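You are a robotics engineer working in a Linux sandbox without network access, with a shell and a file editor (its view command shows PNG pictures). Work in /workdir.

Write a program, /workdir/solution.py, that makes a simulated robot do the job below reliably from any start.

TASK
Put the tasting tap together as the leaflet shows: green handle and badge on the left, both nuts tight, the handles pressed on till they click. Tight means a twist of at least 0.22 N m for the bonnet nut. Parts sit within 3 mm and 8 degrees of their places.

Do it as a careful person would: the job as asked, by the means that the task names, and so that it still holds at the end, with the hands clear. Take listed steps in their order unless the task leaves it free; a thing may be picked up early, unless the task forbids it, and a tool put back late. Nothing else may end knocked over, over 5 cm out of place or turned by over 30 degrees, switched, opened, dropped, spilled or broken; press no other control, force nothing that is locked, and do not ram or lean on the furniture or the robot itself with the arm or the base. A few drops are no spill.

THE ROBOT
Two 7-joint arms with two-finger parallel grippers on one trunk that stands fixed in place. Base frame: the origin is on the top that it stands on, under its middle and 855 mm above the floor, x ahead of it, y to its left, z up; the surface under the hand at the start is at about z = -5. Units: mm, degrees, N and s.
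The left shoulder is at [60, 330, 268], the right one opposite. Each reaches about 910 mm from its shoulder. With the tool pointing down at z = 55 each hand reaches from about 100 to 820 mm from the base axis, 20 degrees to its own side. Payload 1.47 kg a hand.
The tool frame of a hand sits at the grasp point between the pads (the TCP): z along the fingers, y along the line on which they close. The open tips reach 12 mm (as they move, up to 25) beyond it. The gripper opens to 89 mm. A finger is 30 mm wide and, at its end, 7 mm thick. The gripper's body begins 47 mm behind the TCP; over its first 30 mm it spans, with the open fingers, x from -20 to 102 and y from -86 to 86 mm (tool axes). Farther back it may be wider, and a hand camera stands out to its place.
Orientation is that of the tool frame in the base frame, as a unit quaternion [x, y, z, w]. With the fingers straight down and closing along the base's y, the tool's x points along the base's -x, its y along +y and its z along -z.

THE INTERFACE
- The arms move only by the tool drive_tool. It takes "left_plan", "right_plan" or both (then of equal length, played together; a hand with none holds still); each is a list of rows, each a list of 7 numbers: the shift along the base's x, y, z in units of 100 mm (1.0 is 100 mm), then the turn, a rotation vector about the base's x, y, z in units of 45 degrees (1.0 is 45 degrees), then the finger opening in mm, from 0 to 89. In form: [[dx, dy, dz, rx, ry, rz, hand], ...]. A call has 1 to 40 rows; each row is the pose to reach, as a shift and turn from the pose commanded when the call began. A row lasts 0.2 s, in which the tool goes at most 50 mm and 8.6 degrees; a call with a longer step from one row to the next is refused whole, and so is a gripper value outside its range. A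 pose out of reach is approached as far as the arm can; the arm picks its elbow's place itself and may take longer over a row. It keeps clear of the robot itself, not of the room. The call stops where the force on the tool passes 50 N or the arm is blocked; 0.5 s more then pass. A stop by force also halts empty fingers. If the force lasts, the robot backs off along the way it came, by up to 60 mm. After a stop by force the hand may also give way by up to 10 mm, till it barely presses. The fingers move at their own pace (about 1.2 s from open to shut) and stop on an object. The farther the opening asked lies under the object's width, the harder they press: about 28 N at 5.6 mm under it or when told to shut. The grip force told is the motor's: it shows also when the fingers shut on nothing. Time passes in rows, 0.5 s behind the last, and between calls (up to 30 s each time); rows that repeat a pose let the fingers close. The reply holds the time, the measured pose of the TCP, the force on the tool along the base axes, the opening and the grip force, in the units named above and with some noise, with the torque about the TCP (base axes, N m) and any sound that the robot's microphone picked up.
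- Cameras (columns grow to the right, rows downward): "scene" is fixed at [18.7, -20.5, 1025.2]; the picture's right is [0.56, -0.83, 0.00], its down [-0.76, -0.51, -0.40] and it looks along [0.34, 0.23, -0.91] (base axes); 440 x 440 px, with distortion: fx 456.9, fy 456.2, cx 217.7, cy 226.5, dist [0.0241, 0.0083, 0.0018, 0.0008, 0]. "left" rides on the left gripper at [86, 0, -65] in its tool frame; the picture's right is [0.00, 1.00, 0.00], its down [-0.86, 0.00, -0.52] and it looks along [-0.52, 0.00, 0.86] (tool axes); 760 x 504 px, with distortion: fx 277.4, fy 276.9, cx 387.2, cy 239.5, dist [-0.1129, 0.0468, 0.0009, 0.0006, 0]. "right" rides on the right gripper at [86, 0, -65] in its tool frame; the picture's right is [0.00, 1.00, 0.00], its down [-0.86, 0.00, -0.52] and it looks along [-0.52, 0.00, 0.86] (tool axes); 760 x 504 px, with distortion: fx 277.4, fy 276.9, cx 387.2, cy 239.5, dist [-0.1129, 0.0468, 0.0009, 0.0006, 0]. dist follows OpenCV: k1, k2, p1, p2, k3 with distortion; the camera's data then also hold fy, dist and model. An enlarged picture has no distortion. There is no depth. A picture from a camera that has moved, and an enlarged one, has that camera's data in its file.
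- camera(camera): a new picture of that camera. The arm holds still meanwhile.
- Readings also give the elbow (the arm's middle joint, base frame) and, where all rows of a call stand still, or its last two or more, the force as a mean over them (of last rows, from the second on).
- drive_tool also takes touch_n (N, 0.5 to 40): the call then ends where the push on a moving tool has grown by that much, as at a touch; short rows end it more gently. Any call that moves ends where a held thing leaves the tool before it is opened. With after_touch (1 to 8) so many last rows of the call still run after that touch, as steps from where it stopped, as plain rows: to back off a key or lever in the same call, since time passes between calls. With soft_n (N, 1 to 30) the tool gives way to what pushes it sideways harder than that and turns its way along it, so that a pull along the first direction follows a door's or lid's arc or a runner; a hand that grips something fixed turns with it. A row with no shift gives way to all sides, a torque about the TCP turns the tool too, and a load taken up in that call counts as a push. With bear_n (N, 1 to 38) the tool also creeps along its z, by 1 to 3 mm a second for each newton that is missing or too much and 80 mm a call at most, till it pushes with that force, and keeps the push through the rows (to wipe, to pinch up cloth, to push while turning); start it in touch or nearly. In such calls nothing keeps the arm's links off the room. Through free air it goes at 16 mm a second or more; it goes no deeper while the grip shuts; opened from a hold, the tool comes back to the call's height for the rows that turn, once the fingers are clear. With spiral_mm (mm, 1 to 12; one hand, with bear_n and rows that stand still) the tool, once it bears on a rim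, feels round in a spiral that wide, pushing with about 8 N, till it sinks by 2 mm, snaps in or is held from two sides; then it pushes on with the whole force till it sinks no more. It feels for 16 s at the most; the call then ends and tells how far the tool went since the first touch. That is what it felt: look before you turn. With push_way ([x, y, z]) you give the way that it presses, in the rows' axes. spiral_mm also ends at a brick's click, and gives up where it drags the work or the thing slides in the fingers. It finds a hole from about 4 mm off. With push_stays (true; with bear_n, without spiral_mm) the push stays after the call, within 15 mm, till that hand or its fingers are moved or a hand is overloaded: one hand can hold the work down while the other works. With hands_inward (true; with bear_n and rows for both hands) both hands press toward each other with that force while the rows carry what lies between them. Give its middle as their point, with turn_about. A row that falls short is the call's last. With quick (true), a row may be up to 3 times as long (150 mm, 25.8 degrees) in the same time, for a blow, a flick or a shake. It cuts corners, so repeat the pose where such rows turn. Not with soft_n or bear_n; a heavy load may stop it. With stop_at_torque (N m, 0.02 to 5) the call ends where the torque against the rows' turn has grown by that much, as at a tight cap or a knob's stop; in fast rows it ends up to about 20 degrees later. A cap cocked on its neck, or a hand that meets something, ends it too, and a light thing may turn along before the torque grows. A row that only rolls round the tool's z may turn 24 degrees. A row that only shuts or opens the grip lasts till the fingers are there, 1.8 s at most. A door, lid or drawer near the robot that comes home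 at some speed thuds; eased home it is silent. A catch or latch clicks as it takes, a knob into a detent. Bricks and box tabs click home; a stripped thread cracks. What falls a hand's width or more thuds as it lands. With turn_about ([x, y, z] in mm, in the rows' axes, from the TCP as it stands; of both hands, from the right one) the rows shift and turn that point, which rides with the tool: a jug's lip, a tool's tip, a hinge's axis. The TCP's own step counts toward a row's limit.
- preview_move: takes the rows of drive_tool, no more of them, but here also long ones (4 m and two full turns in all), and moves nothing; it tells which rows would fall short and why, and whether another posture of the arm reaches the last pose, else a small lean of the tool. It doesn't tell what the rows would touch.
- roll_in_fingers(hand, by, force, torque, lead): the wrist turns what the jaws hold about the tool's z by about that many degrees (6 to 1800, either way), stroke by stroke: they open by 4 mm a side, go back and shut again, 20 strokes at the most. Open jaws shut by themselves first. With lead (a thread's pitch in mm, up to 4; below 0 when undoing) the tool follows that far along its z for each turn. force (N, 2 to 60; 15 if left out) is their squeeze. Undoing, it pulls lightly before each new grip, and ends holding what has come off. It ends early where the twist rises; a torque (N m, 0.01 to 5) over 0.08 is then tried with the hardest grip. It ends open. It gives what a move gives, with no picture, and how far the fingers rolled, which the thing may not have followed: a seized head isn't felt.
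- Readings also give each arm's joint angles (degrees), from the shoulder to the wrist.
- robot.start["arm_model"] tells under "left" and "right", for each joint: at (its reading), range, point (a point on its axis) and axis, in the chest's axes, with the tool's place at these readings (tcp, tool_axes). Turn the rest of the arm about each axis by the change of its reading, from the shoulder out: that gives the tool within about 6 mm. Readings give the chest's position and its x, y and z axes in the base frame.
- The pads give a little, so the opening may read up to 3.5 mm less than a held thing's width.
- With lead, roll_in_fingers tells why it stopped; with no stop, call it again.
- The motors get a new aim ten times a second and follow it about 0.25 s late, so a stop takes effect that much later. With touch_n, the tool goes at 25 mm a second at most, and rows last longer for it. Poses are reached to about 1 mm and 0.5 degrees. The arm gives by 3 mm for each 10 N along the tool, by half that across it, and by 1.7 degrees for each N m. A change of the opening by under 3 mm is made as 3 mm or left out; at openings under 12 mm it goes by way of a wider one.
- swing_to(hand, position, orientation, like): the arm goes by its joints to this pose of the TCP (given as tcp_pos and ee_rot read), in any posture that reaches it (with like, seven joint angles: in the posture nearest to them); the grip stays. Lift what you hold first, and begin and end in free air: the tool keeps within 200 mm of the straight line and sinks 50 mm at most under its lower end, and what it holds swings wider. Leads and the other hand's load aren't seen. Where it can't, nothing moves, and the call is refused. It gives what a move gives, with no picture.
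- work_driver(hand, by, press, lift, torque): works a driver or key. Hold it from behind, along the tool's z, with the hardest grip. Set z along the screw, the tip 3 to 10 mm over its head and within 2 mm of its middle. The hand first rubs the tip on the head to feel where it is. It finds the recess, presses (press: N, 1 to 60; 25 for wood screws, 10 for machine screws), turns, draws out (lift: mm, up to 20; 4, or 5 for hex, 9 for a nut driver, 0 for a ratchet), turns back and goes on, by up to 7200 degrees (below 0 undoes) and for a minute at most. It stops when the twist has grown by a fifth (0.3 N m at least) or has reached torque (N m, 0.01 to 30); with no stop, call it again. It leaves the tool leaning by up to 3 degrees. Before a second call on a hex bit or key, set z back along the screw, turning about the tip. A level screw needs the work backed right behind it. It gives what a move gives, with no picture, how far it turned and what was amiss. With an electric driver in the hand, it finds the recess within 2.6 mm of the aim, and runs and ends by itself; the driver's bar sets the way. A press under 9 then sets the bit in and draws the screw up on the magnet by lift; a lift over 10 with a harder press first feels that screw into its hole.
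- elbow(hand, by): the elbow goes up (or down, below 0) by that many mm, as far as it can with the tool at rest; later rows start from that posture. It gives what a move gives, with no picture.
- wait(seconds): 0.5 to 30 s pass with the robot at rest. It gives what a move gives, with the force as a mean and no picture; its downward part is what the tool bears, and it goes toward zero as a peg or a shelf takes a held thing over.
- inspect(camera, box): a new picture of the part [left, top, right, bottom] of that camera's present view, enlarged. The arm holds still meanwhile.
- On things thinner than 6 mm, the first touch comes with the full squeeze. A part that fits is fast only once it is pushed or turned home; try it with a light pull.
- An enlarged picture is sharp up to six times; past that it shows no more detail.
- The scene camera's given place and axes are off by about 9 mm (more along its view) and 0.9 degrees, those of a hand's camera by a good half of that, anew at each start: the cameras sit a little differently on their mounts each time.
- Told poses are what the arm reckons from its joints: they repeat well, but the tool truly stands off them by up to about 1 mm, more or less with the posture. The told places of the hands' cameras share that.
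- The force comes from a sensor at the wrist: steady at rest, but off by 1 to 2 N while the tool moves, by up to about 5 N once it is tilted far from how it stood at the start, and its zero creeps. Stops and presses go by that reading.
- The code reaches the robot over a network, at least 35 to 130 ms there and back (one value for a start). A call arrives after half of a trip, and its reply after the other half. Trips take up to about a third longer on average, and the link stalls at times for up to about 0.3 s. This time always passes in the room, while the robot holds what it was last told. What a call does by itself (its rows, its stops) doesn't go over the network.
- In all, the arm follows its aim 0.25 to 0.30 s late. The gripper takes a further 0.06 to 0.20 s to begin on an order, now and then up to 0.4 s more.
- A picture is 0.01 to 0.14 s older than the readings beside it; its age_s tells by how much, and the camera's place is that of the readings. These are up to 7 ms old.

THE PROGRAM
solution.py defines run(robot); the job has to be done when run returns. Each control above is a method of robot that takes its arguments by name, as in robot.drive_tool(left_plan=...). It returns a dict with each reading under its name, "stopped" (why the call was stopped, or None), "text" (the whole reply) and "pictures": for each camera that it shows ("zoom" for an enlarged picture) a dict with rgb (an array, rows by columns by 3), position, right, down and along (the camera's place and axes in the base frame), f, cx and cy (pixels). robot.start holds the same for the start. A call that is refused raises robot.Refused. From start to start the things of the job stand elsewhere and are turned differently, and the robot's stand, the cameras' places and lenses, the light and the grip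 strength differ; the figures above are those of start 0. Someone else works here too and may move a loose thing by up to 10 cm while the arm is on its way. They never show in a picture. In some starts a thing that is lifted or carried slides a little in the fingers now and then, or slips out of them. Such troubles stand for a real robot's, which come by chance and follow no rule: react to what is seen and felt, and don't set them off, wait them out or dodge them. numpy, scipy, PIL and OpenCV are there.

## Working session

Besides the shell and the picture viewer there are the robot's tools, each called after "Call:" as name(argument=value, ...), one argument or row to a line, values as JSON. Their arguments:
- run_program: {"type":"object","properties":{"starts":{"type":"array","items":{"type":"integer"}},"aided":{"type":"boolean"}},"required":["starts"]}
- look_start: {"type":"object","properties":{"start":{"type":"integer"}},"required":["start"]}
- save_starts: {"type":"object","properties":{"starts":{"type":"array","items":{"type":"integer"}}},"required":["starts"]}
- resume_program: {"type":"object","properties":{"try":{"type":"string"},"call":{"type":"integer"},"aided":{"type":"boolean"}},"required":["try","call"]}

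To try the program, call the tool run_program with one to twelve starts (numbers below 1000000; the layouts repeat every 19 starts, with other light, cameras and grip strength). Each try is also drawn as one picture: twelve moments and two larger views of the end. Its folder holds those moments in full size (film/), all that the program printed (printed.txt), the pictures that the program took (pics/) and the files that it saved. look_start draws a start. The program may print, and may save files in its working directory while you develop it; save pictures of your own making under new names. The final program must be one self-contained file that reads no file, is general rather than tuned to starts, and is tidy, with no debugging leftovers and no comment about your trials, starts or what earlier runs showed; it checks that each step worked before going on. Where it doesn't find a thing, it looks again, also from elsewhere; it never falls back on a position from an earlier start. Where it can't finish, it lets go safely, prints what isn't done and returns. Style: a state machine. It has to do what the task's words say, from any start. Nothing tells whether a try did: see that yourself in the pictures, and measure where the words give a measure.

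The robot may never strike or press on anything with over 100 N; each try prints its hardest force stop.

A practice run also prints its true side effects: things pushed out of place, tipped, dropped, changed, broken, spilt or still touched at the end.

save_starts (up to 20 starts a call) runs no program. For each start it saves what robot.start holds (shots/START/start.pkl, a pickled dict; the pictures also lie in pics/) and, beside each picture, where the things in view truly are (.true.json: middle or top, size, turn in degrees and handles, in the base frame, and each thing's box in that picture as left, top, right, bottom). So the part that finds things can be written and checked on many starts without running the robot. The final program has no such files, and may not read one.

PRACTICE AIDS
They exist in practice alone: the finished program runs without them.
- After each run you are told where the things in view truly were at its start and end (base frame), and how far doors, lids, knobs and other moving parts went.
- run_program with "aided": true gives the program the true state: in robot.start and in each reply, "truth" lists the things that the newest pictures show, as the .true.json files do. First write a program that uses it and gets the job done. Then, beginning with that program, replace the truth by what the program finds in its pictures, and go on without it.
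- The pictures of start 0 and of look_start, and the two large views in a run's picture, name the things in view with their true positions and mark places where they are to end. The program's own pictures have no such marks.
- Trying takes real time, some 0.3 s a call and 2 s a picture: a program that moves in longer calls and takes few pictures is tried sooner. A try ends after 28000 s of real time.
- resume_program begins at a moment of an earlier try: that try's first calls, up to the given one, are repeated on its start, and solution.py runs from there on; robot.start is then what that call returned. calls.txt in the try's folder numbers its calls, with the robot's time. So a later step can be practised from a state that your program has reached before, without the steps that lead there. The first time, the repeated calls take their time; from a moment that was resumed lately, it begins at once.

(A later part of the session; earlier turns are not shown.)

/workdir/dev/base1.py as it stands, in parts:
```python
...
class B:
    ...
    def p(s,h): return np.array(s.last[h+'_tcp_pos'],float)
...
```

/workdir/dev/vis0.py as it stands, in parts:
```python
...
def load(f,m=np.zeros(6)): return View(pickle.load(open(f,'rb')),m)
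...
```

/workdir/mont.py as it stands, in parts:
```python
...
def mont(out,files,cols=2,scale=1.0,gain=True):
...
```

```bash
cd /workdir && cat src/p4_plan.py; cat dev/vt.py dev/pt.py dev/ptall.sh dev/sub.py
```

```text
# ---------------------------------------------------------------- planning

# The bench's bay round the board, in the tower's frame: bench top, board, tower base, tray, the board's rail,
# side frame, the leaning leaflet in three steps, the back frame, and the strip where the drinks are kept.
FAR = 3000
BAY = np.array([((-FAR, -FAR, -FAR), (FAR, FAR, -9)), ((*BOARD[0], -FAR), (*BOARD[1], 0)), ((*BASE[0], 0), (*BASE[1], 12)),
                ((-98, -89, 0), (-13, 89, 24)), ((140, -340, 0), (FAR, 340, 26)), ((-135, 390, 0), (FAR, FAR, FAR)),
                ((165, -FAR, 0), (FAR, FAR, 90)), ((205, -FAR, 0), (FAR, FAR, 180)), ((255, -FAR, 0), (FAR, FAR, 270)),
                ((315, -FAR, 0), (FAR, FAR, FAR)), ((-10, -FAR, -9), (FAR, -430, 270)), ((-125, -FAR, -9), (FAR, -485, 165))], float)
TOWER = np.concatenate([rod((58, 0, 20), (58, 0, 150), 27), rod((58, -72, 163), (58, 72, 163), 29),
                        rod((58, -30, 194), (58, 30, 194), 12)] + [moved(tap, np.r_[
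                            rod((0, 0, 150), (0, 0, 168), 15), rod((10, 0, 163), (62, 0, 163), 13),
                            rod((-5, 0, 143), (-20, 0, 116), 7)]) for tap in TAPS.values()])
MAST = np.r_[rod((35, 0, 20), (35, 0, 90), 65), rod((35, 0, 150), (35, 0, 800), 25)]


def box_gap(points, low, high):
    out = np.maximum(low - points, points - high)
    return np.linalg.norm(np.maximum(out, 0), axis=-1) + np.minimum(out.max(-1), 0)


def ball_gap(some, others):
    """Least distance between a set of balls (on the last axis but one) and other balls."""
    apart = np.linalg.norm(some[..., :, None, :3] - others[..., None, :, :3], axis=-1)
    return (apart - some[..., :, None, 3] - others[..., None, :, 3]).min((-1, -2))


class Planner:
    """Finds postures and ways for one arm that keep clear of the bay, of the robot and of the given balls."""

    def __init__(self, arm, other, balls):
        self.arm, self.chain, self.to_tower = arm, arm.chain, inv(arm.tower)
        self.balls = np.concatenate([balls, moved(arm.tower, TOWER), MAST,
                                     other.chain.links(other.q[None])[0], moved(other.tool, HAND_BALLS)])
        self.column = rod(self.chain.points[0] * [1, 1, 0], self.chain.points[0], 45)

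    def bay_gap(self, points):
        points = points @ self.to_tower[:3, :3].T + place(self.to_tower)
        return np.min([box_gap(points, low, high) for low, high in BAY], 0)

    def hand_gaps(self, tools, width):
        """Least distance of the fingers' ends from the bay, and any other least distance of the hand."""
        blocks = fingers(width) + HAND
        dots = np.concatenate([block.dots(16 if block.high[2] > 0 else 40) for block in blocks])
        bay = self.bay_gap(apply(tools, dots))
        near = np.linalg.norm(self.balls[:, :3] - along(tools, -70)[:, None], axis=2).min(0) < 190 + self.balls[:, 3]
        centres, radii = apply(inv(tools), self.balls[near, :3]), self.balls[near, 3]
        gaps = [(box_gap(centres, block.low, block.high) - radii).min(1, initial=60) for block in blocks]
        return bay[:, dots[:, 2] > 0].min(1), np.min(gaps + [bay[:, dots[:, 2] <= 0].min(1)], 0)

    def arm_gap(self, q):
        links = self.chain.links(q)
        hand = np.concatenate([links[:, -5:], moved(self.chain.forward(q)[0], HAND_BALLS * [1, 1, 1, 0.7])], 1)
        return np.min([(self.bay_gap(links[:, 3:, :3]) - links[:, 3:, 3]).min(1), ball_gap(links[:, 3:], self.balls),
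                       ball_gap(hand, self.column), ball_gap(hand, links[:, :4])], 0)

    def rate(self, paths, widths):
        """Rates paths of tool poses. Gives each posture's cost, infinite if it won't do, and its joints at the path's start."""
        cost = np.where(angle(paths[:, -1, :3, 2], -UP) < 100, 0.0, np.inf)
        for k in range(paths.shape[1] - 1, -1, -1):
            for width in widths:
                live = np.flatnonzero(np.isfinite(cost))
                if len(live):
                    tips, rest = self.hand_gaps(paths[live, k], width)
                    cost[live] = np.maximum(cost[live], np.where((tips > 0.4) & (rest > 1), 8 / (np.abs(rest) + 2), np.inf))
        live = np.flatnonzero(np.isfinite(cost))
        ends = self.chain.postures(paths[live if len(live) else [0], -1])
        total, joints = np.full((len(paths), ends.shape[1]), np.inf), np.zeros((len(paths),) + ends.shape[1:])
        which, posture = np.nonzero(self.chain.slack(ends[:len(live)]) > 0)
        if len(which):
            q, slack, gap = ends[which, posture], np.inf, np.inf
            for k in range(paths.shape[1] - 1, -1, -1):
                q = self.chain.follow(q, paths[live[which], k])
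                slack = np.minimum(slack, self.chain.slack(q))
                if k in (0, paths.shape[1] - 1):
                    gap = np.minimum(gap, self.arm_gap(np.nan_to_num(q)))
            rating = cost[live[which]] + 30 / (np.abs(gap) + 5) + 5 / (np.abs(slack) + 3) + np.abs(q[:, 2]) / 150 + 1.5 * flipped(q)
            total[live[which], posture] = np.where((slack > 0) & (gap > 8), rating, np.inf)
            joints[live[which], posture] = np.nan_to_num(q)
        return total, joints

    def choices(self, paths, widths, penalty=0.0):
        """(cost, index of the path, joints at its start) of all that will do, the best first."""
        cost, joints = self.rate(paths, widths)
        cost = cost + np.reshape(penalty, (-1, 1))
        order = zip(*np.unravel_index(np.argsort(cost, axis=None), cost.shape))
        return [(cost[i, j], i, joints[i, j]) for i, j in order if np.isfinite(cost[i, j])]

    def climb(self, q, width):
        """Postures along a straight rise from q, as far as that is free."""
        tool, ladder = self.chain.forward(q[None])[0], [q]
        for rise in np.arange(30, 470 - tool[0, 2, 3], 30):
            q = self.chain.follow(ladder[-1][None], shift(z=rise) @ tool)
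            if self.chain.slack(q)[0] < -1e-9 or self.arm_gap(q)[0] < 4 or self.hand_gaps(shift(z=rise) @ tool, width)[1][0] < -1:
                break
            ladder.append(q[0])
        return ladder

    def free(self, q0, q1, width, load):
        """Whether the straight way in joint space is clear."""
        q = np.linspace(q0, q1, 3 + int(np.abs((q1 - q0) * [1, 1, 1, 1, 1, 1, 0.4]).max() / 4))
        tools = self.chain.forward(q)[0]
        if min(gap.min() for gap in self.hand_gaps(tools, width)) < 14:
            return False
        if load is not None:
            balls = moved(tools, load)
            if min(ball_gap(balls, self.balls).min(), (self.bay_gap(balls[..., :3]) - balls[..., 3]).min()) < 14:
                return False
        gap = self.arm_gap(q)
        return gap.min() >= min(15, gap[0] - 2, gap[-1] - 2)

    def route(self, q0, q1, width, load=None):
        """Postures to swing through between a rise from q0 and a descent to q1, or None."""
        up, down = self.climb(q0, width), self.climb(q1, width)
        pairs = {(min(i, len(up) - 1), min(j, len(down) - 1)) for i, j in product((0, 1, 3, 5, 7, 9, 11, 14), repeat=2)}
        for i, j in sorted(pairs, key=sum):
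            if self.free(up[i], down[j], width, load):
                return [up[i], down[j]]
        stops = np.array([self.arm.tower @ shift(x, self.arm.sign * y, z) @ turn(z=spin) @ turn(x=180)
                          for x, y, z, spin in product((-40, 70), (60, 200), (300, 410), (0, 90, 180, 270))])
        detours = sorted((q for _, _, q in self.choices(stops[:, None], [width])), key=lambda q: apart(q0, q) + apart(q, q1))
        for q in detours[:40]:
            first = next((a for a in up[::-3] if self.free(a, q, width, load)), None)
            last = next((b for b in down[::-3] if first is not None and self.free(q, b, width, load)), None)
            if last is not None:
                return [first, q, last]
        return None

    def halves(self, q0, q1):
        """Splits a swing till each piece keeps near its chord."""
        start, middle, end = place(self.chain.forward(np.linspace(q0, q1, 3))[0])
        bulge = middle - (start + end) / 2
        if np.linalg.norm(bulge) < 90 and bulge[2] > -25:
            return [q1]
        return self.halves(q0, (q0 + q1) / 2) + self.halves((q0 + q1) / 2, q1)

    def travel(self, q, load=None):
        """Takes the arm to posture q. False, with nothing moved, if no way is found."""
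        arm = self.arm
        way = self.route(arm.q, q, max(arm.width, arm.opening), load)
        if way is None:
            return False
        top, goal = self.chain.forward(np.array([way[0], q]))[0]
        stopped = top[2, 3] > arm.tool[2, 3] + 10 and arm.lift(top[2, 3] - arm.tool[2, 3], 40)
        for a, b in zip(way, way[1:]):
            for piece in self.halves(a, b):
                stopped = stopped or arm.swing(piece)
        stopped = stopped or (arm.aim[2, 3] > goal[2, 3] + 10 and arm.line(goal))
        if stopped or np.linalg.norm(place(arm.tool) - place(goal)) > 5:
            raise Trouble(f"the {arm.side} arm stopped on its way ({stopped})")
        return True

    def go(self, paths, width):
        """Takes the empty hand to the start of the best of some paths, and gives that path."""
        paths = np.array(paths)
        ranked = sorted(self.choices(paths, [width]), key=lambda c: c[0] + apart(self.arm.q, c[2]))
        for _, index, q in ranked[:8]:
            if self.travel(q):
                return paths[index]
        raise Trouble(f"the {self.arm.side} arm finds no way")


def apart(q0, q1):
    """Cost of the swing between two postures."""
    return np.abs(q1 - q0).max() / 200 + np.abs(q1 - q0)[:6].max() / 200


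def levelled(pose):
    """The same axis and foot, turned about the axis till y lies level."""
    z = pose[:3, 2]
    return shift(*place(pose)) @ turn(z=heading(z)) @ turn(y=angle(z, UP))


def way_down(tool, height=70.0):
    """Tool poses from above to a grasp, as steeply as the plane of the fingers allows."""
    y = tool[:3, 1]
    way = unit(UP - y[2] * y)
    return [shift(*(way * d)) @ tool for d in (height, height / 2, height / 5, 0)]


def way_in(seat, handling, grip):
    """Tool poses that take a part, held with grip, to where it rests on its seat."""
    marks = np.array(handling.way_in + [(0, 0, handling.proud)], float)
    marks = np.concatenate([spread(a, b, 30)[:-1] for a, b in zip(marks, marks[1:])] + [marks[-1:]])
    return [seat @ shift(*mark) @ grip for mark in marks]


@dataclass
class Transfer:
    """How to take a part and put it down: the grip in the part's frame at either end, and the postures to start from."""
    cost: float
    take_grip: np.ndarray
    take_q: np.ndarray
    put_grip: np.ndarray
    put_q: np.ndarray


def transfers(taker, putter, pose, seat, handling, opening):
    """Ways to move a part from pose to seat, the best first."""
    spins = len(handling.spins)
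    grips = np.array([turn(z=spin) @ grip for grip, _ in handling.grips for spin in handling.spins])
    costs = np.repeat([cost for _, cost in handling.grips], spins)
    costs = costs + np.where(angle((pose @ grips)[:, :3, 2], -UP) < 55, 0, np.inf)
    widths, found = [opening, handling.width], []
    some = np.flatnonzero(np.isfinite(costs))
    if not len(some):
        return found
    takes = [(c, some[i], q) for c, i, q in taker.choices(np.array([way_down(pose @ g) for g in grips[some]]), widths, costs[some])]
    for family in list(dict.fromkeys(i // spins for _, i, _ in takes)):
        mine = [take for take in takes if take[1] // spins == family]
        if found and mine[0][0] > min(t.cost for t in found):
            break
        kin = grips[family * spins:(family + 1) * spins]
        puts = putter.choices(np.array([way_in(seat, handling, g) for g in kin]), [handling.width + 14])
        for flip in (False, True):
            pairs = product([t for t in mine if flipped(t[2]) == flip][:25], [p for p in puts if flipped(p[2]) == flip][:25])
            options = [Transfer(a + b + apart(taker.arm.q, qa) + apart(qa, qb), grips[i], qa, kin[j], qb)
                       for (a, i, qa), (b, j, qb) in pairs]
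            found += sorted(options, key=lambda t: t.cost)[:12:3]
    return sorted(found, key=lambda t: t.cost)


import sys,pickle,glob; sys.path[:0]=['/workdir/dev','/workdir']
from mont import mont
from kin import layout
for f in sorted(glob.glob('/workdir/src/p*.py')): exec(compile(open(f).read(),f,'exec'))
np.set_printoptions(precision=2,suppress=True,linewidth=200)
def tower(s):
    T,yaw,_=layout(s); return shift(*T)@turn(z=yaw)
CAM=EYE.copy(); CAM[:3]=np.array([[0,1,0],[-.8557,0,-.5174],[-.5174,0,.8557],[86,0,-65]]).T
def oldview(run,n,w=89,m=np.zeros(6)):
    wide=View(pickle.load(open(f'/workdir/runs/{run}/{n[:-1] if n[-1]=="z" else n.split("_")[0]}.pkl','rb')))
    return View(pickle.load(open(f'/workdir/runs/{run}/{n}.pkl','rb')),twist(m),wide.told@inv(CAM),w)
def draw(v,items,size=380,text=''):
    im=(np.clip(v.rgb/np.percentile(v.rgb,99.5),0,1)**.7*255).astype(np.uint8); U=[]; D=[]
    for sh,pose in items:
        F=Fitter(v,sh,pose,np.ones(6)); P,uv,n,_=F.outline(np.zeros(6))
        if len(P)==0: U.append(v.project([place(pose)])); continue
        off,cl=F.nearest_edges(uv,n,2*F.grain); U.append(uv); D+=list(zip(uv,cl/(1+(off/F.grain)**4)))
    U=np.concatenate(U); c=(U.min(0)+U.max(0))/2; r=max((U.max(0)-U.min(0)).max()*.62,40); k=size/2/r
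    M=np.array([[-k,0,size/2+k*c[0]],[0,-k,size/2+k*c[1]]]); im=cv2.warpAffine(im,M,(size,size),flags=cv2.INTER_CUBIC if k>1 else cv2.INTER_AREA)
    for u,a in D: cv2.circle(im,tuple(np.rint((M@np.r_[u,1])*16).astype(int).tolist()),16,(0,255,255) if a>.5 else (255,0,255),-1,cv2.LINE_AA,4)
    cv2.putText(im,text,(3,14),0,.45,(255,255,0),1,cv2.LINE_AA)
    return im
exec(open('/workdir/dev/vt.py').read())
import time
class FakeRobot:
    def __init__(s,n): s.start=pickle.load(open(f'/workdir/shots/{n}/start.pkl','rb'))
def setq(arm,q): arm.q=q; arm.tool=arm.aim=arm.chain.forward(q[None])[0][0]
HD={1:(196,),2:(132,241),3:(-12,),5:(187,),7:(155,-72),8:(-84,-62),9:(197,206),10:(123,-85),11:(111,),15:(196,100),17:(156,),18:(31,)}
def parts(n):
    T=tower(n); out=[]
    for t in layout(n)[2]:
        c=np.array(t['centre']); p=apply(inv(T),[c])[0]
        if t['name']=='bonnet nut':
            d=(-1,0) if p[0]<-140 else (0,-1); R=turn(z=heading(T[:3,0])+heading(np.array(d)))@turn(y=t['tilt']); out.append([NUT,shift(*c)@R@shift(z=-10)])
        if t['name']=='tap handle': out.append([HANDLES['white' if p[1]>-190 else 'green'],shift(*c)@turn(z=heading(T[:3,0])+(HD[n][int(p[1]>-190)] if t['tilt']>20 else 0))@turn(y=t['tilt'])@shift(z=-42)])
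    for sh,p in((GRID,(90,225,0)),(LEVER,(-10,190,0)),(LEVER,(-10,280,0)),(RING,(-95,190,12)),(RING,(-95,280,12)),(BADGES['green'],(90,-255,0)),(BADGES['white'],(90,-170,0))): out.append([sh,T@shift(*p)])
    return out
def park(a): return [[a.tower@shift(20,250 if a.sign>0 else -280,400)@turn(z=90*a.sign)@turn(x=180)]]
def test(n):
    r=FakeRobot(n); A={h:Arm(r,h) for h in('left','right')}; T=tower(n); P=parts(n); done=[]; o=f'{n}:'; t0=time.time()
    for a in A.values(): a.tower=T
    oth=lambda a:A['right' if a.side=='left' else 'left']
    hold=moved(T,np.array([(-10,190,8,16),(-10,280,8,16),(-95,190,8,10),(-95,280,8,10),(90,-255,8,15),(90,-170,8,15),(-10,-255,18,6),(-10,-170,18,6),(-10,-255,8,6),(-10,-170,8,6)],float))
    balls=lambda ex=None,tap=0: np.concatenate([hold if ex is None or ex[1][2,2]<.9 else hold[np.linalg.norm(hold[:,:2]-place(ex[1])[:2],axis=1)>12]]+[moved(p[1],p[0].balls) for p in P if p is not ex]+[moved(T@s.seat,s.shape.balls) for s in done if s.tap!=tap]+[moved(T@TAPS[k]@shift(z=COLLAR_Z),COLLAR.balls) for k in TAPS if k!=tap])
    def gopark(a):
        pl=Planner(a,oth(a),balls()); ch=sorted(pl.choices(np.array(park(a)),[60]),key=lambda c:c[0]+apart(a.q,c[2]))
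        for c in ch[:8]:
            if pl.route(a.q,c[2],60) is not None: setq(a,c[2]); return ''
        return ' NOPARK'+a.side
    a=A['left']; over=apply(inv(T),[place(a.tool)])[0,1]-250
    for k in range(int(max(over,0)/10)): setq(a,a.chain.follow(a.q[None],shift(*(-10*T[:3,1]))@a.tool)[0])
    for a in A.values(): o+=gopark(a)
    for st in leaflet():
        c=[p for p in P if p[0] is st.shape]
        if not c: o+=' (none)'; continue
        p=c[0]; a=A['left' if apply(inv(T),[place(p[1])])[0,1]>0 else 'right']
        if st.name=='left bonnet nut': o+=gopark(A['left'])
        tk=Planner(a,oth(a),balls(p)); pu=Planner(a,oth(a),balls(p,st.tap or 0)); ok=None; w=st.handling.width+20
        tr=transfers(tk,pu,p[1],T@st.seat,st.handling,w)
        if not tr or tr[0].cost>8: w-=11; tr=transfers(tk,pu,p[1],T@st.seat,st.handling,w); o+=' -'
        for k,t in enumerate(tr[:10]):
            r1=tk.route(a.q,t.take_q,w); r2=r1 and tk.route(t.take_q,t.put_q,st.handling.width,moved(inv(t.take_grip),st.shape.balls))
            if r2: ok=t; break
        if ok: o+=f' {st.name.split()[-1][0]}[{t.cost:.1f} t{angle(t.take_grip[:3,2],-UP):.0f}{"F" if flipped(t.take_q) else ""}{"*"*k}{"v"*(len(r1)+len(r2)-4)}]'; setq(a,t.put_q)
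        else: o+=f' {st.name.upper()}({len(tr)})'
        P=[x for x in P if x is not p]; done.append(st)
    print(o+gopark(A['right']),round(time.time()-t0),'s',flush=True)
if __name__=='__main__':
    for n in map(int,sys.argv[1:]): test(n)
cd /workdir/dev; export OMP_NUM_THREADS=1; (python pt.py 0 1 2 3 4 5 6 7 8 > /tmp/a.txt 2>&1 & python pt.py 9 10 11 12 13 14 15 16 17 18 > /tmp/b.txt 2>&1; wait); cat /tmp/a.txt /tmp/b.txt | sed -E 's/ [a-z]\[[0-4]\.[0-9] t[0-9]+\]/./g'
def sub(f,a,b,n=1):
    f=f if f.startswith('/') else '/workdir/src/'+f
    s=open(f).read(); assert s.count(a)>=1,('missing',f,a); assert n==0 or s.count(a)==n,('count',s.count(a),a); open(f,'w').write(s.replace(a,b))
```

```bash
cd /workdir && cat dev/kin.py mont.py tab.py; ls runs runs/* | head -120; ls shots shots/0 shots/0/pics; cat solution.py
```

```text
import numpy as np,pickle,json
from scipy.spatial.transform import Rotation as Rot
from scipy.optimize import least_squares
from base1 import *
class Kin:
    def __init__(s,start,h):
        m=start['arm_model'][h]; s.at=np.array(m['at']); s.rng=np.array(m['range']); c=np.array(start['chest position'])
        s.P=np.array(m['point'])+c; s.A=np.array(m['axis']); s.tcp=np.array(m['tcp'])+c; s.R=np.array(m['tool_axes']).T
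    def fk(s,q):
        M=Rot.from_rotvec(s.A*np.radians(q-s.at)[:,None]).as_matrix()
        R=np.eye(3); t=np.zeros(3); P=[];A=[]
        for i in range(7):
            P.append(R@s.P[i]+t);A.append(R@s.A[i])
            t=t+R@(s.P[i]-M[i]@s.P[i]); R=R@M[i]
        return R@s.tcp+t,R@s.R,np.array(P),np.array(A)
    def ik(s,p,R,q0,w=0.02):
        def f(q):
            a,b,_,_=s.fk(q); return np.r_[a-p,Rot.from_matrix(b@R.as_matrix().T).as_rotvec()*200,w*(q-q0)]
        r=least_squares(f,np.clip(q0,s.rng[:,0]+3.1,s.rng[:,1]-3.1),bounds=(s.rng[:,0]+3,s.rng[:,1]-3))
        return r.x,np.linalg.norm(r.fun[:6])
def layout(s):
    T={}
    for c in ['scene','left','right']:
        for t in json.load(open(f'/workdir/shots/{s%19}/pics/000_{c}.true.json'))['things']: T[(t['name'],tuple(t['centre']))]=t
    nom={'tap lever':[(-10,190),(-10,280)],'seal ring':[(-95,190),(-95,280)],'drip grid':[(90,225)],'tap badge':[(90,-170),(90,-255)],'tap tower':[(0,0)]}
    g=[t for t in T.values() if t['name']=='drip grid'][0]
    yaw=g['yaw']+90; c=np.array(g['centre'])-rz(yaw).apply([90,225,15])
    def f(x):
        r=[]
        for t in T.values():
            if t['name'] in nom:
                p=rz(-x[2]).apply(np.array(t['centre'])-[x[0],x[1],0])[:2]
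                r+=list(min((p-n for n in nom[t['name']]),key=np.linalg.norm))
        return r
    x=least_squares(f,[c[0],c[1],yaw]).x
    return np.array([x[0],x[1],c[2]]),x[2],list(T.values())
if __name__=='__main__':
    np.set_printoptions(precision=1,suppress=True,linewidth=200)
    d=pickle.load(open('../shots/0/start.pkl','rb')); K=Kin(d,'left')
    for q in ([48.8, -113.1, -33.0, 181.2, -55.9, 113.6, 89.2],[-42.1, -60.8, 22.0, 175.8, 19.8, 64.9, 94.4],[68.1, -52.8, -32.4, 138.6, -24.1, 81.5, 2.8],[28.9, -58.6, -45.5, 146.1, -9.4, 80.8, 102.8]):
        p,R,P,A=K.fk(np.array(q)); print(p,'elbow',P[3],'wrist',P[5],np.linalg.norm(P[5]-P[0]),'tower frame',rz(-4).apply(P[[3,5]]-[354,173,4]))
    print(K.fk(np.zeros(7)))
    for s in range(19):
        T,yaw,_=layout(s); o=f'{s} {T} {yaw:.1f} shoulders {rz(-yaw).apply([60,330,0]-T)[:2]} {rz(-yaw).apply([60,-330,0]-T)[:2]}'
        for P in ((-95,190,38),(-95,280,38),(-10,190,80)):
            p=T+rz(yaw).apply(P); v=p-[60,330,0]; b=np.degrees(np.arctan2(v[1],v[0]))
            for lean in range(0,45,4):
                q,e=K.ik(p,orient(b,rz(b).apply([0,lean,0])),np.array([-b,-30,0,160,0,60,0.]))
                if e<1:break
            o+=f' | r {np.hypot(*v[:2]):.0f} lean {lean} {np.round(q[[1,3,5]])}'
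        print(o)
import sys
from PIL import Image
import numpy as np
def mont(out,files,cols=2,scale=1.0,gain=True):
    ims=[]
    for f in files:
        im=Image.open(f).convert('RGB') if isinstance(f,str) else Image.fromarray(f)
        a=np.asarray(im).astype(float)
        if gain:
            a=np.clip(a/max(np.percentile(a,99.5),1),0,1)**0.8*255
        im=Image.fromarray(a.astype(np.uint8))
        if scale!=1: im=im.resize((int(im.width*scale),int(im.height*scale)),Image.LANCZOS)
        ims.append(im)
    w=max(i.width for i in ims);h=max(i.height for i in ims)
    W=Image.new('RGB',(w*cols,h*((len(ims)+cols-1)//cols)))
    for i,im in enumerate(ims): W.paste(im,(i%cols*w,i//cols*h))
    W.save(out)
if __name__=='__main__':
    mont(sys.argv[1],sys.argv[4:],int(sys.argv[2]),float(sys.argv[3]))
import json,numpy as np,pickle,sys
for s in map(int,sys.argv[1:]):
    T={}
    for c in ['scene','left','right']:
        for t in json.load(open(f'shots/{s}/pics/000_{c}.true.json'))['things']:
            T[(t['name'],tuple(t['centre']))]=t
    d=pickle.load(open(f'shots/{s}/start.pkl','rb'))
    tw=[t for t in T.values() if t['name']=='tap tower']
    if not tw:
        print('== start',s,'no tower',[(k) for k in T]); continue
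    tw=tw[0]
    print('== start',s,'tower',tw['centre'],tw['size'],tw['yaw'],'L',d['left_tcp_pos'],'R',d['right_tcp_pos'],'cam',d['pictures']['scene']['position'],d['pictures']['scene']['f'])
    a=np.radians(tw['yaw']+90);R=np.array([[np.cos(a),np.sin(a)],[-np.sin(a),np.cos(a)]])
    o=''
    for k in sorted(T):
        t=T[k]
        if t['name']=='tap tower':continue
        p=R@(np.array(t['centre'][:2])-tw['centre'][:2])
        if t['name'] in('bonnet nut','tap handle') or t.get('tilt'):
            print('   ',t['name'],np.round(p),t.get('size'),'yaw',None if 'yaw' not in t else t['yaw']-tw['yaw'],'tilt',t.get('tilt'),None if 'foot_top_z' not in t else np.array(t['foot_top_z'])-tw['foot_top_z'][0])
        else: o+=f" {t['name'].split()[-1]}({p[0]:.0f},{p[1]:.0f},{t.get('yaw',0)-tw['yaw']:.0f})"
    print('   ',o)
runs:
002_start1
003_start0
004_start0
005_start0
006_start0
007_start2
007_start7
008_start7
009_start13
010_start13
011_start10
011_start4
011_start8
012_start4
013_start4

runs/002_start1:
pics

runs/003_start0:
calls.txt
film
film.png
leaf.pkl
leaf.png
leafz.pkl
leafz.png
lz0.pkl
lz0.png
lz1.pkl
lz1.png
lz10.pkl
lz10.png
lz11.pkl
lz11.png
lz2.pkl
lz2.png
lz3.pkl
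lz3.png
lz4.pkl
lz4.png
lz5.pkl
lz5.png
lz6.pkl
lz6.png
lz7.pkl
lz7.png
lz8.pkl
lz8.png
lz9.pkl
lz9.png
pics
printed.txt
solution.py

runs/004_start0:
a.pkl
a.png
a_grid.pkl
a_grid.png
a_lever.pkl
a_lever.png
a_ring.pkl
a_ring.png
b.pkl
b.png
b_grid.pkl
b_grid.png
b_lever.pkl
b_lever.png
b_ring.pkl
b_ring.png
c.pkl
c.png
c_slots.pkl
c_slots.png
c_tapL.pkl
c_tapL.png
c_tray.pkl
c_tray.png
calls.txt
d.pkl
d.png
d_slots.pkl
d_slots.png
d_tapL.pkl
d_tapL.png
d_tray.pkl
d_tray.png
e.pkl
e.png
e_badge.pkl
e_badge.png
e_handle.pkl
e_handle.png
e_nut.pkl
e_nut.png
f.pkl
f.png
f_badge.pkl
f_badge.png
f_handle.pkl
f_handle.png
f_nut.pkl
f_nut.png
film
film.png
pics
printed.txt
solution.py

runs/005_start0:
calls.txt
film
film.png
k0.pkl
k0.png
k0_r0.pkl
k0_r0.png
shots:
0
1
10
11
12
13
14
15
16
17
18
2
3
4
5
6
7
8
9

shots/0:
pics
start.pkl

shots/0/pics:
000_left.json
000_left.png
000_left.true.json
000_right.json
000_right.png
000_right.true.json
000_scene.json
000_scene.png
000_scene.true.json
import numpy as np, cv2, pickle
from scipy.spatial.transform import Rotation as Rot
from PIL import Image
DOWN=Rot.from_quat([0,1,0,0])
def rz(d): return Rot.from_euler('z',d,degrees=True)
def ry(d): return Rot.from_euler('y',d,degrees=True)
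def rx(d): return Rot.from_euler('x',d,degrees=True)
def wrap(a): return (a+180)%360-180
def orient(c,lean=(0,0,0)): return Rot.from_rotvec(lean,degrees=True)*rz(c-180)*DOWN
def split(R):
    z=R.apply([0,0,1]); ax=np.cross([0,0,-1],z); s=np.linalg.norm(ax)
    lean=ax/s*np.degrees(np.arctan2(s,-z[2])) if s>1e-9 else np.zeros(3)
    x=(Rot.from_rotvec(-lean,degrees=True)*R).apply([1,0,0])
    return np.degrees(np.arctan2(x[1],x[0])),lean
class B:
    def __init__(s,robot):
        s.r=robot; s.last=robot.start
        s.w={h:min(89,s.last[h+'_width']) for h in('left','right')}
    def p(s,h): return np.array(s.last[h+'_tcp_pos'],float)
    def R(s,h): return Rot.from_quat(s.last[h+'_ee_rot'])
    def bearing(s,h,p,R):
        w=p-R.apply([0,0,250])-[60,330 if h=='left' else -330,0]
        return np.degrees(np.arctan2(w[1],w[0]))
    def move(s,h,p=None,R=None,w=None,step=45,hold=0,**k):
        p0,R0=s.p(h),s.R(h)
        p=p0 if p is None else np.array(p,float); R=R0 if R is None else R; w=s.w[h] if w is None else w
        c0,l0=split(R0); c1,l1=split(R)
        g=s.bearing(h,p0,R0)+s.last[h+'_joint angles'][6]*(1 if h=='left' else -1)
        c0=g+wrap(c0-g); b=s.bearing(h,p,R); c1=b+wrap(c1-b)
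        n=int(max(1,np.ceil(np.linalg.norm(p-p0)/step),np.ceil((abs(c1-c0)+np.linalg.norm(l1-l0))/8.3)))
        poses=[(p0+(p-p0)*i/n,orient(c0+(c1-c0)*i/n,l0+(l1-l0)*i/n)) for i in range(1,n+1)]
        poses+=[poses[-1]]*hold
        while poses:
            part,poses=poses[:20],poses[20:]
            rows=[list((a-p0)/100)+list((r*R0.inv()).as_rotvec(degrees=True)/45)+[w] for a,r in part]
            o=s.r.drive_tool(**{h+'_plan':rows},**k); s.last=o; p0,R0=part[-1]
            if o['stopped']: print('stop',o['stopped']); break
        s.w[h]=w
        e=s.p(h)-p; er=(s.R(h)*R.inv()).as_rotvec(degrees=True)
        print(h,np.round(p),round(c1),'err',np.round(e,1),np.round(er,1),o[h+'_joint angles'],[l for l in o['text'].split('\n') if not l.startswith(('left','right','chest','time'))])
        return o
    def save(s,name,pic):
        pickle.dump(pic,open(name+'.pkl','wb')); Image.fromarray(pic['rgb'][::-1,::-1]).save(name+'.png')
    def cam(s,h,name):
        o=s.r.camera(camera=h); s.save(name,o['pictures'][h]); return o
    def zoom(s,h,pic,P,half,name):
        u,v=proj(pic,P)
        o=s.r.inspect(camera=h,box=[int(u-half),int(v-half),int(u+half),int(v+half)]); s.save(name,o['pictures']['zoom']); return o
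def proj(pic,P):
    d=np.array(P,float)-pic['position']; z=d@pic['along']; x=d@pic['right']/z; y=d@pic['down']/z
    k=pic.get('dist')
    if k is not None:
        r=x*x+y*y; g=1+k[0]*r+k[1]*r*r
        x,y=x*g+2*k[2]*x*y+k[3]*(r+2*x*x), y*g+k[2]*(r+2*y*y)+2*k[3]*x*y
    return pic['cx']+pic['f']*x, pic['cy']+pic.get('fy',pic['f'])*y
def look_pose(target,dist,yaw,pitch):
    R=rz(yaw)*ry(pitch-58.85)*DOWN
    al=R.apply([-0.5174,0,0.8557])
    return np.array(target)-al*dist-R.apply([86,0,-65]),R
from scipy.optimize import least_squares
def tower_from_truth(things):
    nom={'tap lever':[(-10,190),(-10,280)],'seal ring':[(-95,190),(-95,280)],'drip grid':[(90,225)],'tap badge':[(90,-170),(90,-255)],'tap tower':[(0,0)]}
    g=[t for t in things if t['name']=='drip grid'][0]
    yaw=g['yaw']+90; c=np.array(g['centre'])-rz(yaw).apply([90,225,15])
    def f(x):
        r=[]
        for t in things:
            if t['name'] in nom:
                p=rz(-x[2]).apply(np.array(t['centre'])-[x[0],x[1],0])[:2]
                r+=list(min((p-n for n in nom[t['name']]),key=np.linalg.norm))
        return r
    x=least_squares(f,[c[0],c[1],yaw]).x
    return np.array([x[0],x[1],c[2]]),x[2]
def tell(b,h,T,yaw,name=None):
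    o=b.last; print('   tcp',np.round(rz(-yaw).apply(b.p(h)-T),1),'F',o[h+'_ft_force'],o[h+'_ft_torque'],'w',o[h+'_width'],o[h+'_gripper_force'],[(np.round(rz(-yaw).apply(t['centre']-T),1).tolist(),round(t['yaw']+90-yaw),t['tilt']) for t in o.get('truth',[]) if t['name']==name])
def run(robot):
    b=B(robot); T=np.array([392,73,-1.]); yaw=3
    W=lambda p: T+rz(yaw).apply(p)
    for i,(p,c,l) in enumerate((([-20,-200,520],-90,[45,0,0]),([180,-100,520],-50,None),([180,0,480],10,None),([20,-100,480],90,None))):
        lean=rz(c+yaw).apply([0,45 if i<3 else 35,0])
        b.move('right',W(p),orient(c+yaw,lean)); b.cam('right',f'v{i}')
    print(b.last['left_joint angles'])
```

View /workdir/start0/pics/000_scene.png

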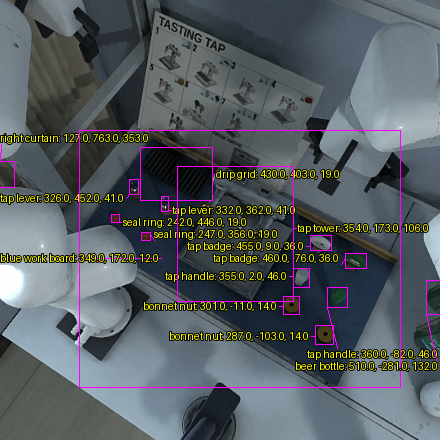

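```bash
cd /workdir && python - <<'E'
import pickle,numpy as np
from mont import mont
ims=[]
for s in range(19):
    d=pickle.load(open(f'shots/{s}/start.pkl','rb')); p=d['pictures']['scene']; ims.append(p['rgb']); print(s,p['position'],p['f'],p['rgb'].shape,d['left_tcp_pos'],d['right_tcp_pos'],d['left_width'])
print(d.keys(),p.keys())
mont('/tmp/a.png',ims,5,0.8)
E
cat shots/5/pics/000_scene.true.json | head -c 1500
```

```text
0 [  18.7  -20.5 1025.2] 456.9 (440, 440, 3) [369.0, 541.0, 419.3] [462.2, 31.5, 342.4] 88.9
1 [  63.8  -28.6 1086.3] 565.9 (440, 440, 3) [391.9, 493.9, 331.2] [391.7, 7.3, 379.4] 88.9
2 [ -99.6 -107.5 1060.2] 574.4 (440, 440, 3) [352.2, 300.4, 374.2] [456.6, -76.2, 383.6] 88.8
3 [   93.7 -1031.4   711.5] 599.7 (440, 440, 3) [325.4, 329.0, 410.9] [461.3, -34.3, 383.6] 88.8
4 [  44.8 -111.5 1049.6] 548.2 (440, 440, 3) [361.5, 289.1, 358.8] [376.5, -108.8, 395.2] 88.7
5 [  86.4 -130.6 1054.7] 572.6 (440, 440, 3) [377.8, 267.9, 344.5] [384.3, -77.0, 381.0] 88.7
6 [ -30.    20.1 1055.3] 489.2 (440, 440, 3) [497.0, 445.4, 346.1] [319.2, -24.5, 395.9] 88.7
7 [-238.3 -709.8 1086.4] 599.7 (440, 440, 3) [390.9, 527.8, 396.1] [326.9, -330.2, 356.9] 88.8
8 [-83.1  -1.3 784.4] 181.1 (440, 440, 3) [350.2, 174.6, 394.2] [372.8, -117.4, 373.3] 88.9
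9 [-88.7  -2.6 778.9] 183.2 (440, 440, 3) [344.2, 187.4, 405.5] [381.8, -87.0, 419.5] 88.7
10 [  24.2 -691.5  529.4] 599.7 (440, 440, 3) [370.6, 276.8, 363.2] [388.1, -51.4, 316.7] 88.8
11 [  99.3 -817.3  501.5] 593.3 (440, 440, 3) [353.6, 298.4, 350.4] [456.6, -76.5, 385.8] 88.8
12 [-88.6  -3.7 779.1] 190.6 (440, 440, 3) [352.3, 171.3, 333.8] [379.1, -96.4, 398.3] 88.9
13 [-288.3 -346.9  784.3] 595.6 (440, 440, 3) [363.6, 147.5, 346.6] [434.4, -240.8, 331.1] 88.7
14 [ -53.6 -127.6 1024. ] 554.0 (440, 440, 3) [372.6, 119.9, 400.1] [342.7, -189.5, 365.3] 88.8
15 [ -38.4 -115.9 1102.4] 567.4 (440, 440, 3) [302.2, 248.6, 414.7] [385.2, -66.8, 331.7] 88.7
16 [ -61.8  -31.5 1028.8] 525.5 (440, 440, 3) [318.0, 228.9, 390.4] [456.2, -77.1, 376.2] 88.7
17 [  14.7   71.8 1040.9] 488.5 (440, 440, 3) [378.6, 265.6, 350.2] [390.6, -27.2, 423.2] 88.7
18 [  57.9 -718.4  442.2] 599.7 (440, 440, 3) [379.7, 516.5, 352.2] [316.7, 44.5, 380.8] 88.8
dict_keys(['stopped', 'text', 'time_s', 'left_tcp_pos', 'left_ee_rot', 'left_ft_force', 'left_ft_torque', 'left_width', 'left_gripper_force', 'left_joint angles', 'left_elbow', 'right_tcp_pos', 'right_ee_rot', 'right_ft_force', 'right_ft_torque', 'right_width', 'right_gripper_force', 'right_joint angles', 'right_elbow', 'chest position', 'chest axes', 'pictures', 'arm_model']) dict_keys(['position', 'right', 'down', 'along', 'f', 'cx', 'cy', 'fy', 'dist', 'model', 'age_s', 'rgb'])
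{"time_s": 0.0, "things": [{"name": "drip grid", "centre": [424.0, 312.0, 15.0], "size": [168.0, 74.0, 30.0], "yaw": -82.0, "tilt": 0, "foot_top_z": [0.0, 30.0], "box": [122, 73, 213, 144]}, {"name": "tap lever", "centre": [317.0, 352.0, 38.0], "size": [13.0, 13.0, 75.0], "yaw": -82.0, "tilt": 0, "foot_top_z": [0.0, 75.0], "box": [108, 115, 119, 134]}, {"name": "seal ring", "centre": [233.0, 340.0, 15.0], "size": [20.0, 19.0, 6.0], "yaw": -82.0, "tilt": 0, "foot_top_z": [12.0, 18.0], "box": [84, 159, 95, 170]}, {"name": "tap badge", "centre": [493.0, -163.0, 32.0], "size": [47.0, 8.0, 64.0], "yaw": -82.0, "tilt": 0, "foot_top_z": [0.0, 65.0], "box": [372, 218, 398, 236]}, {"name": "tap lever", "centre": [330.0, 263.0, 38.0], "size": [13.0, 13.0, 75.0], "yaw": -82.0, "tilt": 0, "foot_top_z": [0.0, 75.0], "box": [148, 139, 157, 156]}, {"name": "seal ring", "centre": [246.0, 251.0, 15.0], "size": [20.0, 19.0, 6.0], "yaw": -82.0, "tilt": 0, "foot_top_z": [12.0, 18.0], "box": [123, 182, 134, 194]}, {"name": "tap badge", "centre": [481.0, -79.0, 32.0], "size": [47.0, 8.0, 64.0], "yaw": -82.0, "tilt": 0, "foot_top_z": [0.0, 65.0], "box": [331, 193, 356, 212]}, {"name": "bonnet nut", "centre": [291.0, -81.0, 10.0], "size": [35.0, 34.0, 20.0], "yaw": 28.0, "tilt": 0, "foot_top_z": [0.0, 20.0], "box": [268, 273, 288, 293]}, {"name": "tap handle", "centre": [382.0, -161.0, 12.0], "size": [27.0, 27.0, 84.0], "yaw": 15.0, "tilt": 86, "foot_top_z": [-4.0, 28.0], "box": [329, 252, 356, 297]
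```

View /tmp/a.png

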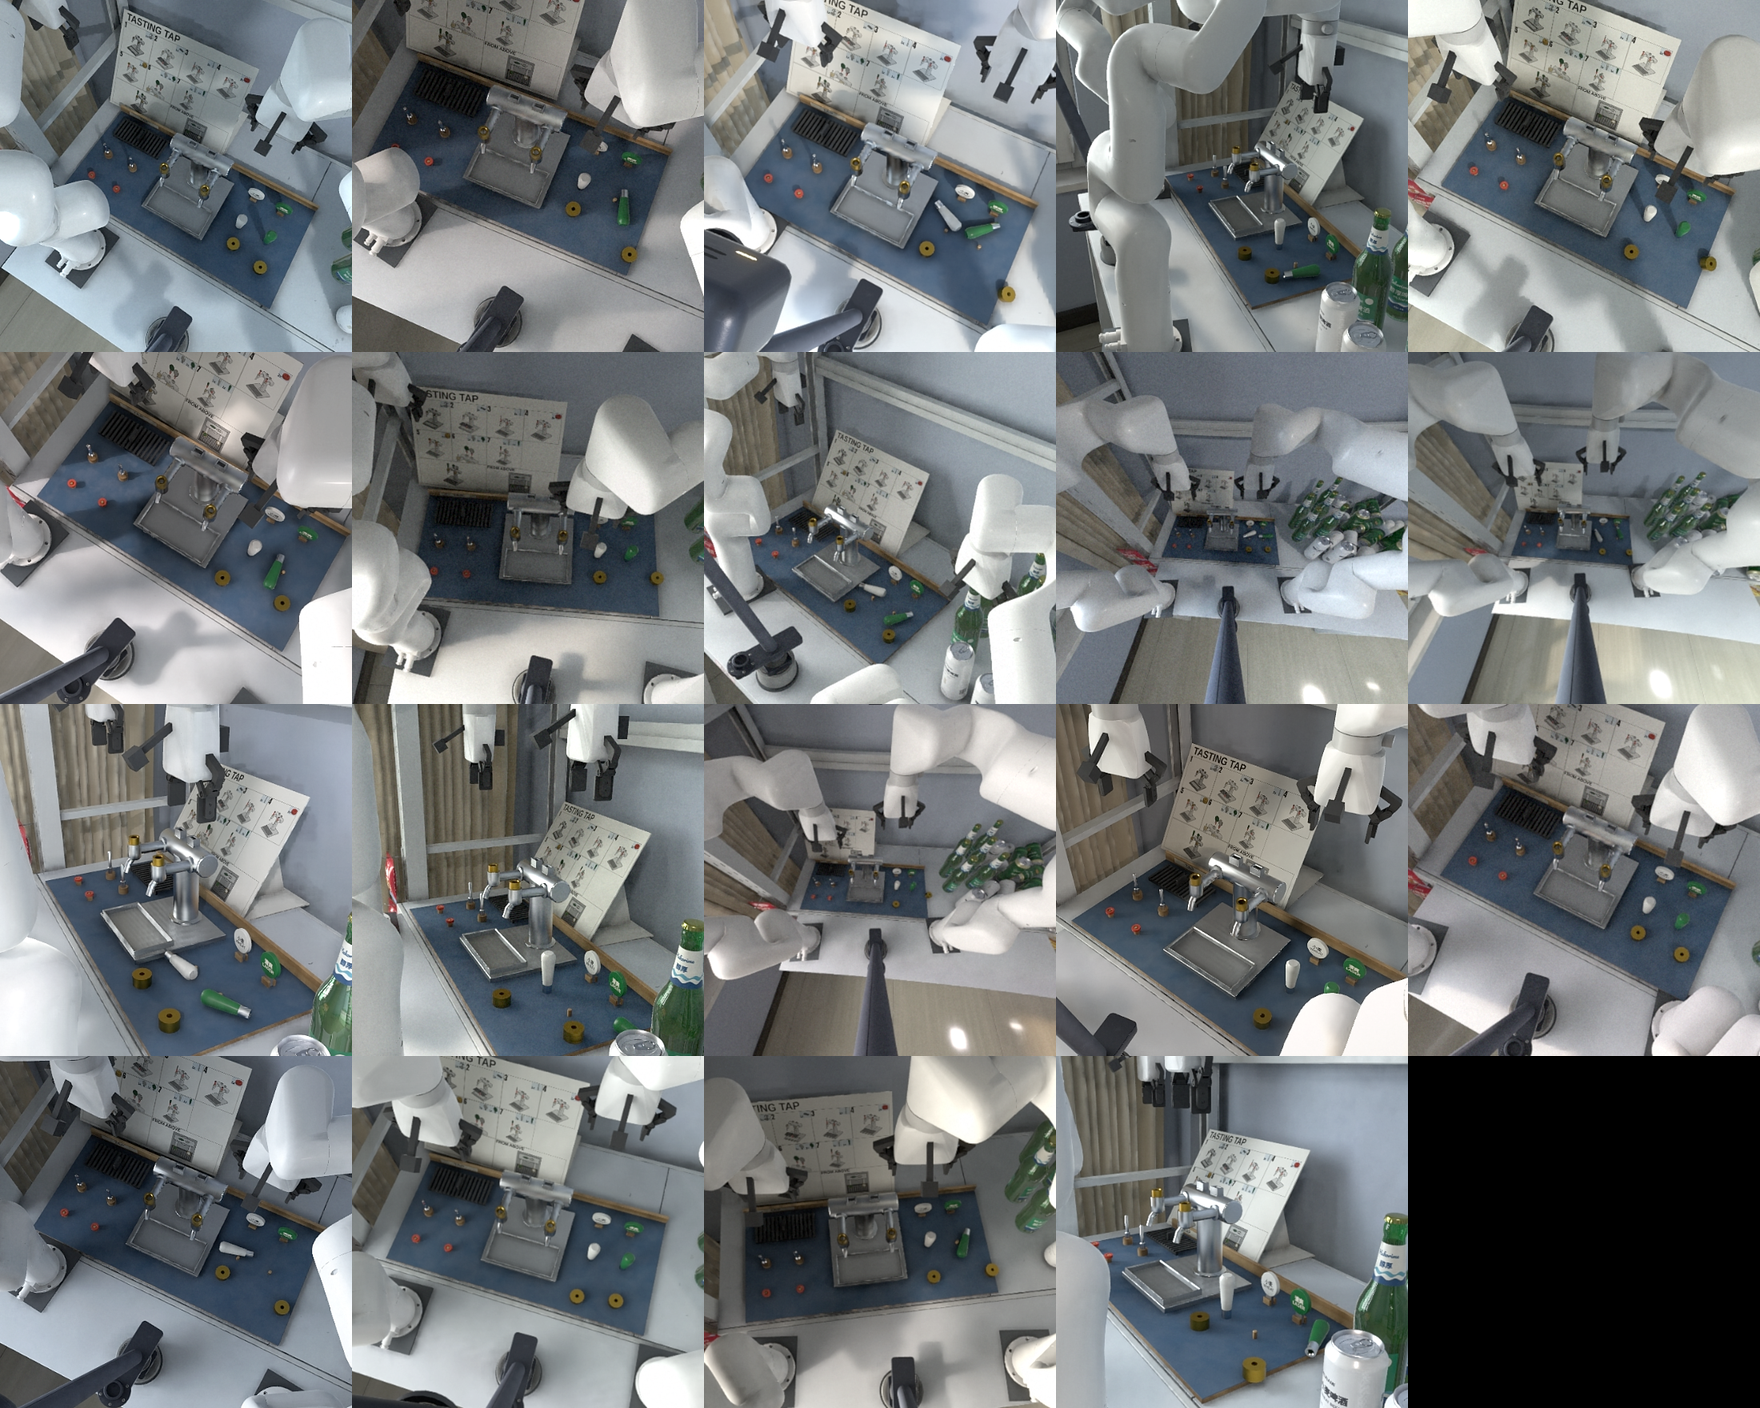

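Call:
save_starts(
  starts=[19,20,21,22,23,24,25,26,27,28,29,30,31,32,33,34,35,36,37],
)

```text
shots/19: start.pkl, pics/000_scene.true.json, pics/000_right.true.json, pics/000_left.true.json
shots/20: start.pkl, pics/000_scene.true.json, pics/000_right.true.json, pics/000_left.true.json
shots/21: start.pkl, pics/000_scene.true.json, pics/000_right.true.json, pics/000_left.true.json
shots/22: start.pkl, pics/000_scene.true.json, pics/000_right.true.json, pics/000_left.true.json
shots/23: start.pkl, pics/000_scene.true.json, pics/000_right.true.json, pics/000_left.true.json
shots/24: start.pkl, pics/000_scene.true.json, pics/000_right.true.json, pics/000_left.true.json
shots/25: start.pkl, pics/000_scene.true.json, pics/000_right.true.json, pics/000_left.true.json
shots/26: start.pkl, pics/000_scene.true.json, pics/000_right.true.json, pics/000_left.true.json
shots/27: start.pkl, pics/000_scene.true.json, pics/000_right.true.json, pics/000_left.true.json
shots/28: start.pkl, pics/000_scene.true.json, pics/000_right.true.json, pics/000_left.true.json
shots/29: start.pkl, pics/000_scene.true.json, pics/000_right.true.json, pics/000_left.true.json
shots/30: start.pkl, pics/000_scene.true.json, pics/000_right.true.json, pics/000_left.true.json
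shots/31: start.pkl, pics/000_scene.true.json, pics/000_right.true.json, pics/000_left.true.json
shots/32: start.pkl, pics/000_scene.true.json, pics/000_right.true.json, pics/000_left.true.json
shots/33: start.pkl, pics/000_scene.true.json, pics/000_right.true.json, pics/000_left.true.json
shots/34: start.pkl, pics/000_scene.true.json, pics/000_right.true.json, pics/000_left.true.json
shots/35: start.pkl, pics/000_scene.true.json, pics/000_right.true.json, pics/000_left.true.json
shots/36: start.pkl, pics/000_scene.true.json, pics/000_right.true.json, pics/000_left.true.json
shots/37: start.pkl, pics/000_scene.true.json, pics/000_right.true.json, pics/000_left.true.json
```

Call:
save_starts(
  starts=[38,39,40,41,42,43,44,45,46,47,48,49,50,51,52,53,54,55,56],
)

```text
shots/38: start.pkl, pics/000_scene.true.json, pics/000_right.true.json, pics/000_left.true.json
shots/39: start.pkl, pics/000_scene.true.json, pics/000_right.true.json, pics/000_left.true.json
shots/40: start.pkl, pics/000_scene.true.json, pics/000_right.true.json, pics/000_left.true.json
shots/41: start.pkl, pics/000_scene.true.json, pics/000_right.true.json, pics/000_left.true.json
shots/42: start.pkl, pics/000_scene.true.json, pics/000_right.true.json, pics/000_left.true.json
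shots/43: start.pkl, pics/000_scene.true.json, pics/000_right.true.json, pics/000_left.true.json
shots/44: start.pkl, pics/000_scene.true.json, pics/000_right.true.json, pics/000_left.true.json
shots/45: start.pkl, pics/000_scene.true.json, pics/000_right.true.json, pics/000_left.true.json
shots/46: start.pkl, pics/000_scene.true.json, pics/000_right.true.json, pics/000_left.true.json
shots/47: start.pkl, pics/000_scene.true.json, pics/000_right.true.json, pics/000_left.true.json
shots/48: start.pkl, pics/000_scene.true.json, pics/000_right.true.json, pics/000_left.true.json
shots/49: start.pkl, pics/000_scene.true.json, pics/000_right.true.json, pics/000_left.true.json
shots/50: start.pkl, pics/000_scene.true.json, pics/000_right.true.json, pics/000_left.true.json
shots/51: start.pkl, pics/000_scene.true.json, pics/000_right.true.json, pics/000_left.true.json
shots/52: start.pkl, pics/000_scene.true.json, pics/000_right.true.json, pics/000_left.true.json
shots/53: start.pkl, pics/000_scene.true.json, pics/000_right.true.json, pics/000_left.true.json
shots/54: start.pkl, pics/000_scene.true.json, pics/000_right.true.json, pics/000_left.true.json
shots/55: start.pkl, pics/000_scene.true.json, pics/000_right.true.json, pics/000_left.true.json
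shots/56: start.pkl, pics/000_scene.true.json, pics/000_right.true.json, pics/000_left.true.json
```

```bash
cd /workdir && ls runs/013_start4/pics runs/009_start13/pics | head -40; cat runs/009_start13/pics/$(ls runs/009_start13/pics | grep zoom.json | head -1); echo; head -5 runs/009_start13/calls.txt | cut -c1-200; df -h /workdir | tail -1; du -sh runs; free -g
```

```text
runs/009_start13/pics:
000_left.json
000_left.png
000_right.json
000_right.png
000_scene.json
000_scene.png
006_left.json
006_left.png
007_zoom.json
007_zoom.png
013_left.json
013_left.png
014_zoom.json
014_zoom.png
019_left.json
019_left.png
020_zoom.json
020_zoom.png
021_right.json
021_right.png
022_zoom.json
022_zoom.png
028_right.json
028_right.png
029_zoom.json
029_zoom.png
030_left.json
030_left.png
031_zoom.json
031_zoom.png
035_left.json
035_left.png
036_zoom.json
036_zoom.png
043_left.json
043_left.png
044_zoom.json
044_zoom.png
051_left.json
{"position": [433.3, 216.2, 197.4], "right": [0.9664, -0.2571, -0.0014], "down": [-0.2196, -0.8283, 0.5153], "along": [-0.1337, -0.4976, -0.857], "f": 1386.8, "cx": 381.3, "cy": 265.1, "age_s": 0.041}
1 2.6 s drive_tool
2 7.2 s drive_tool
3 10.0 s drive_tool
4 11.6 s drive_tool
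5 11.7 s camera
/dev/vda        252G  2.2G   80G   3% /
482M	runs
               total        used        free      shared  buff/cache   available
Mem:               3           0           3           0           0           3
Swap:              0           0           0
```

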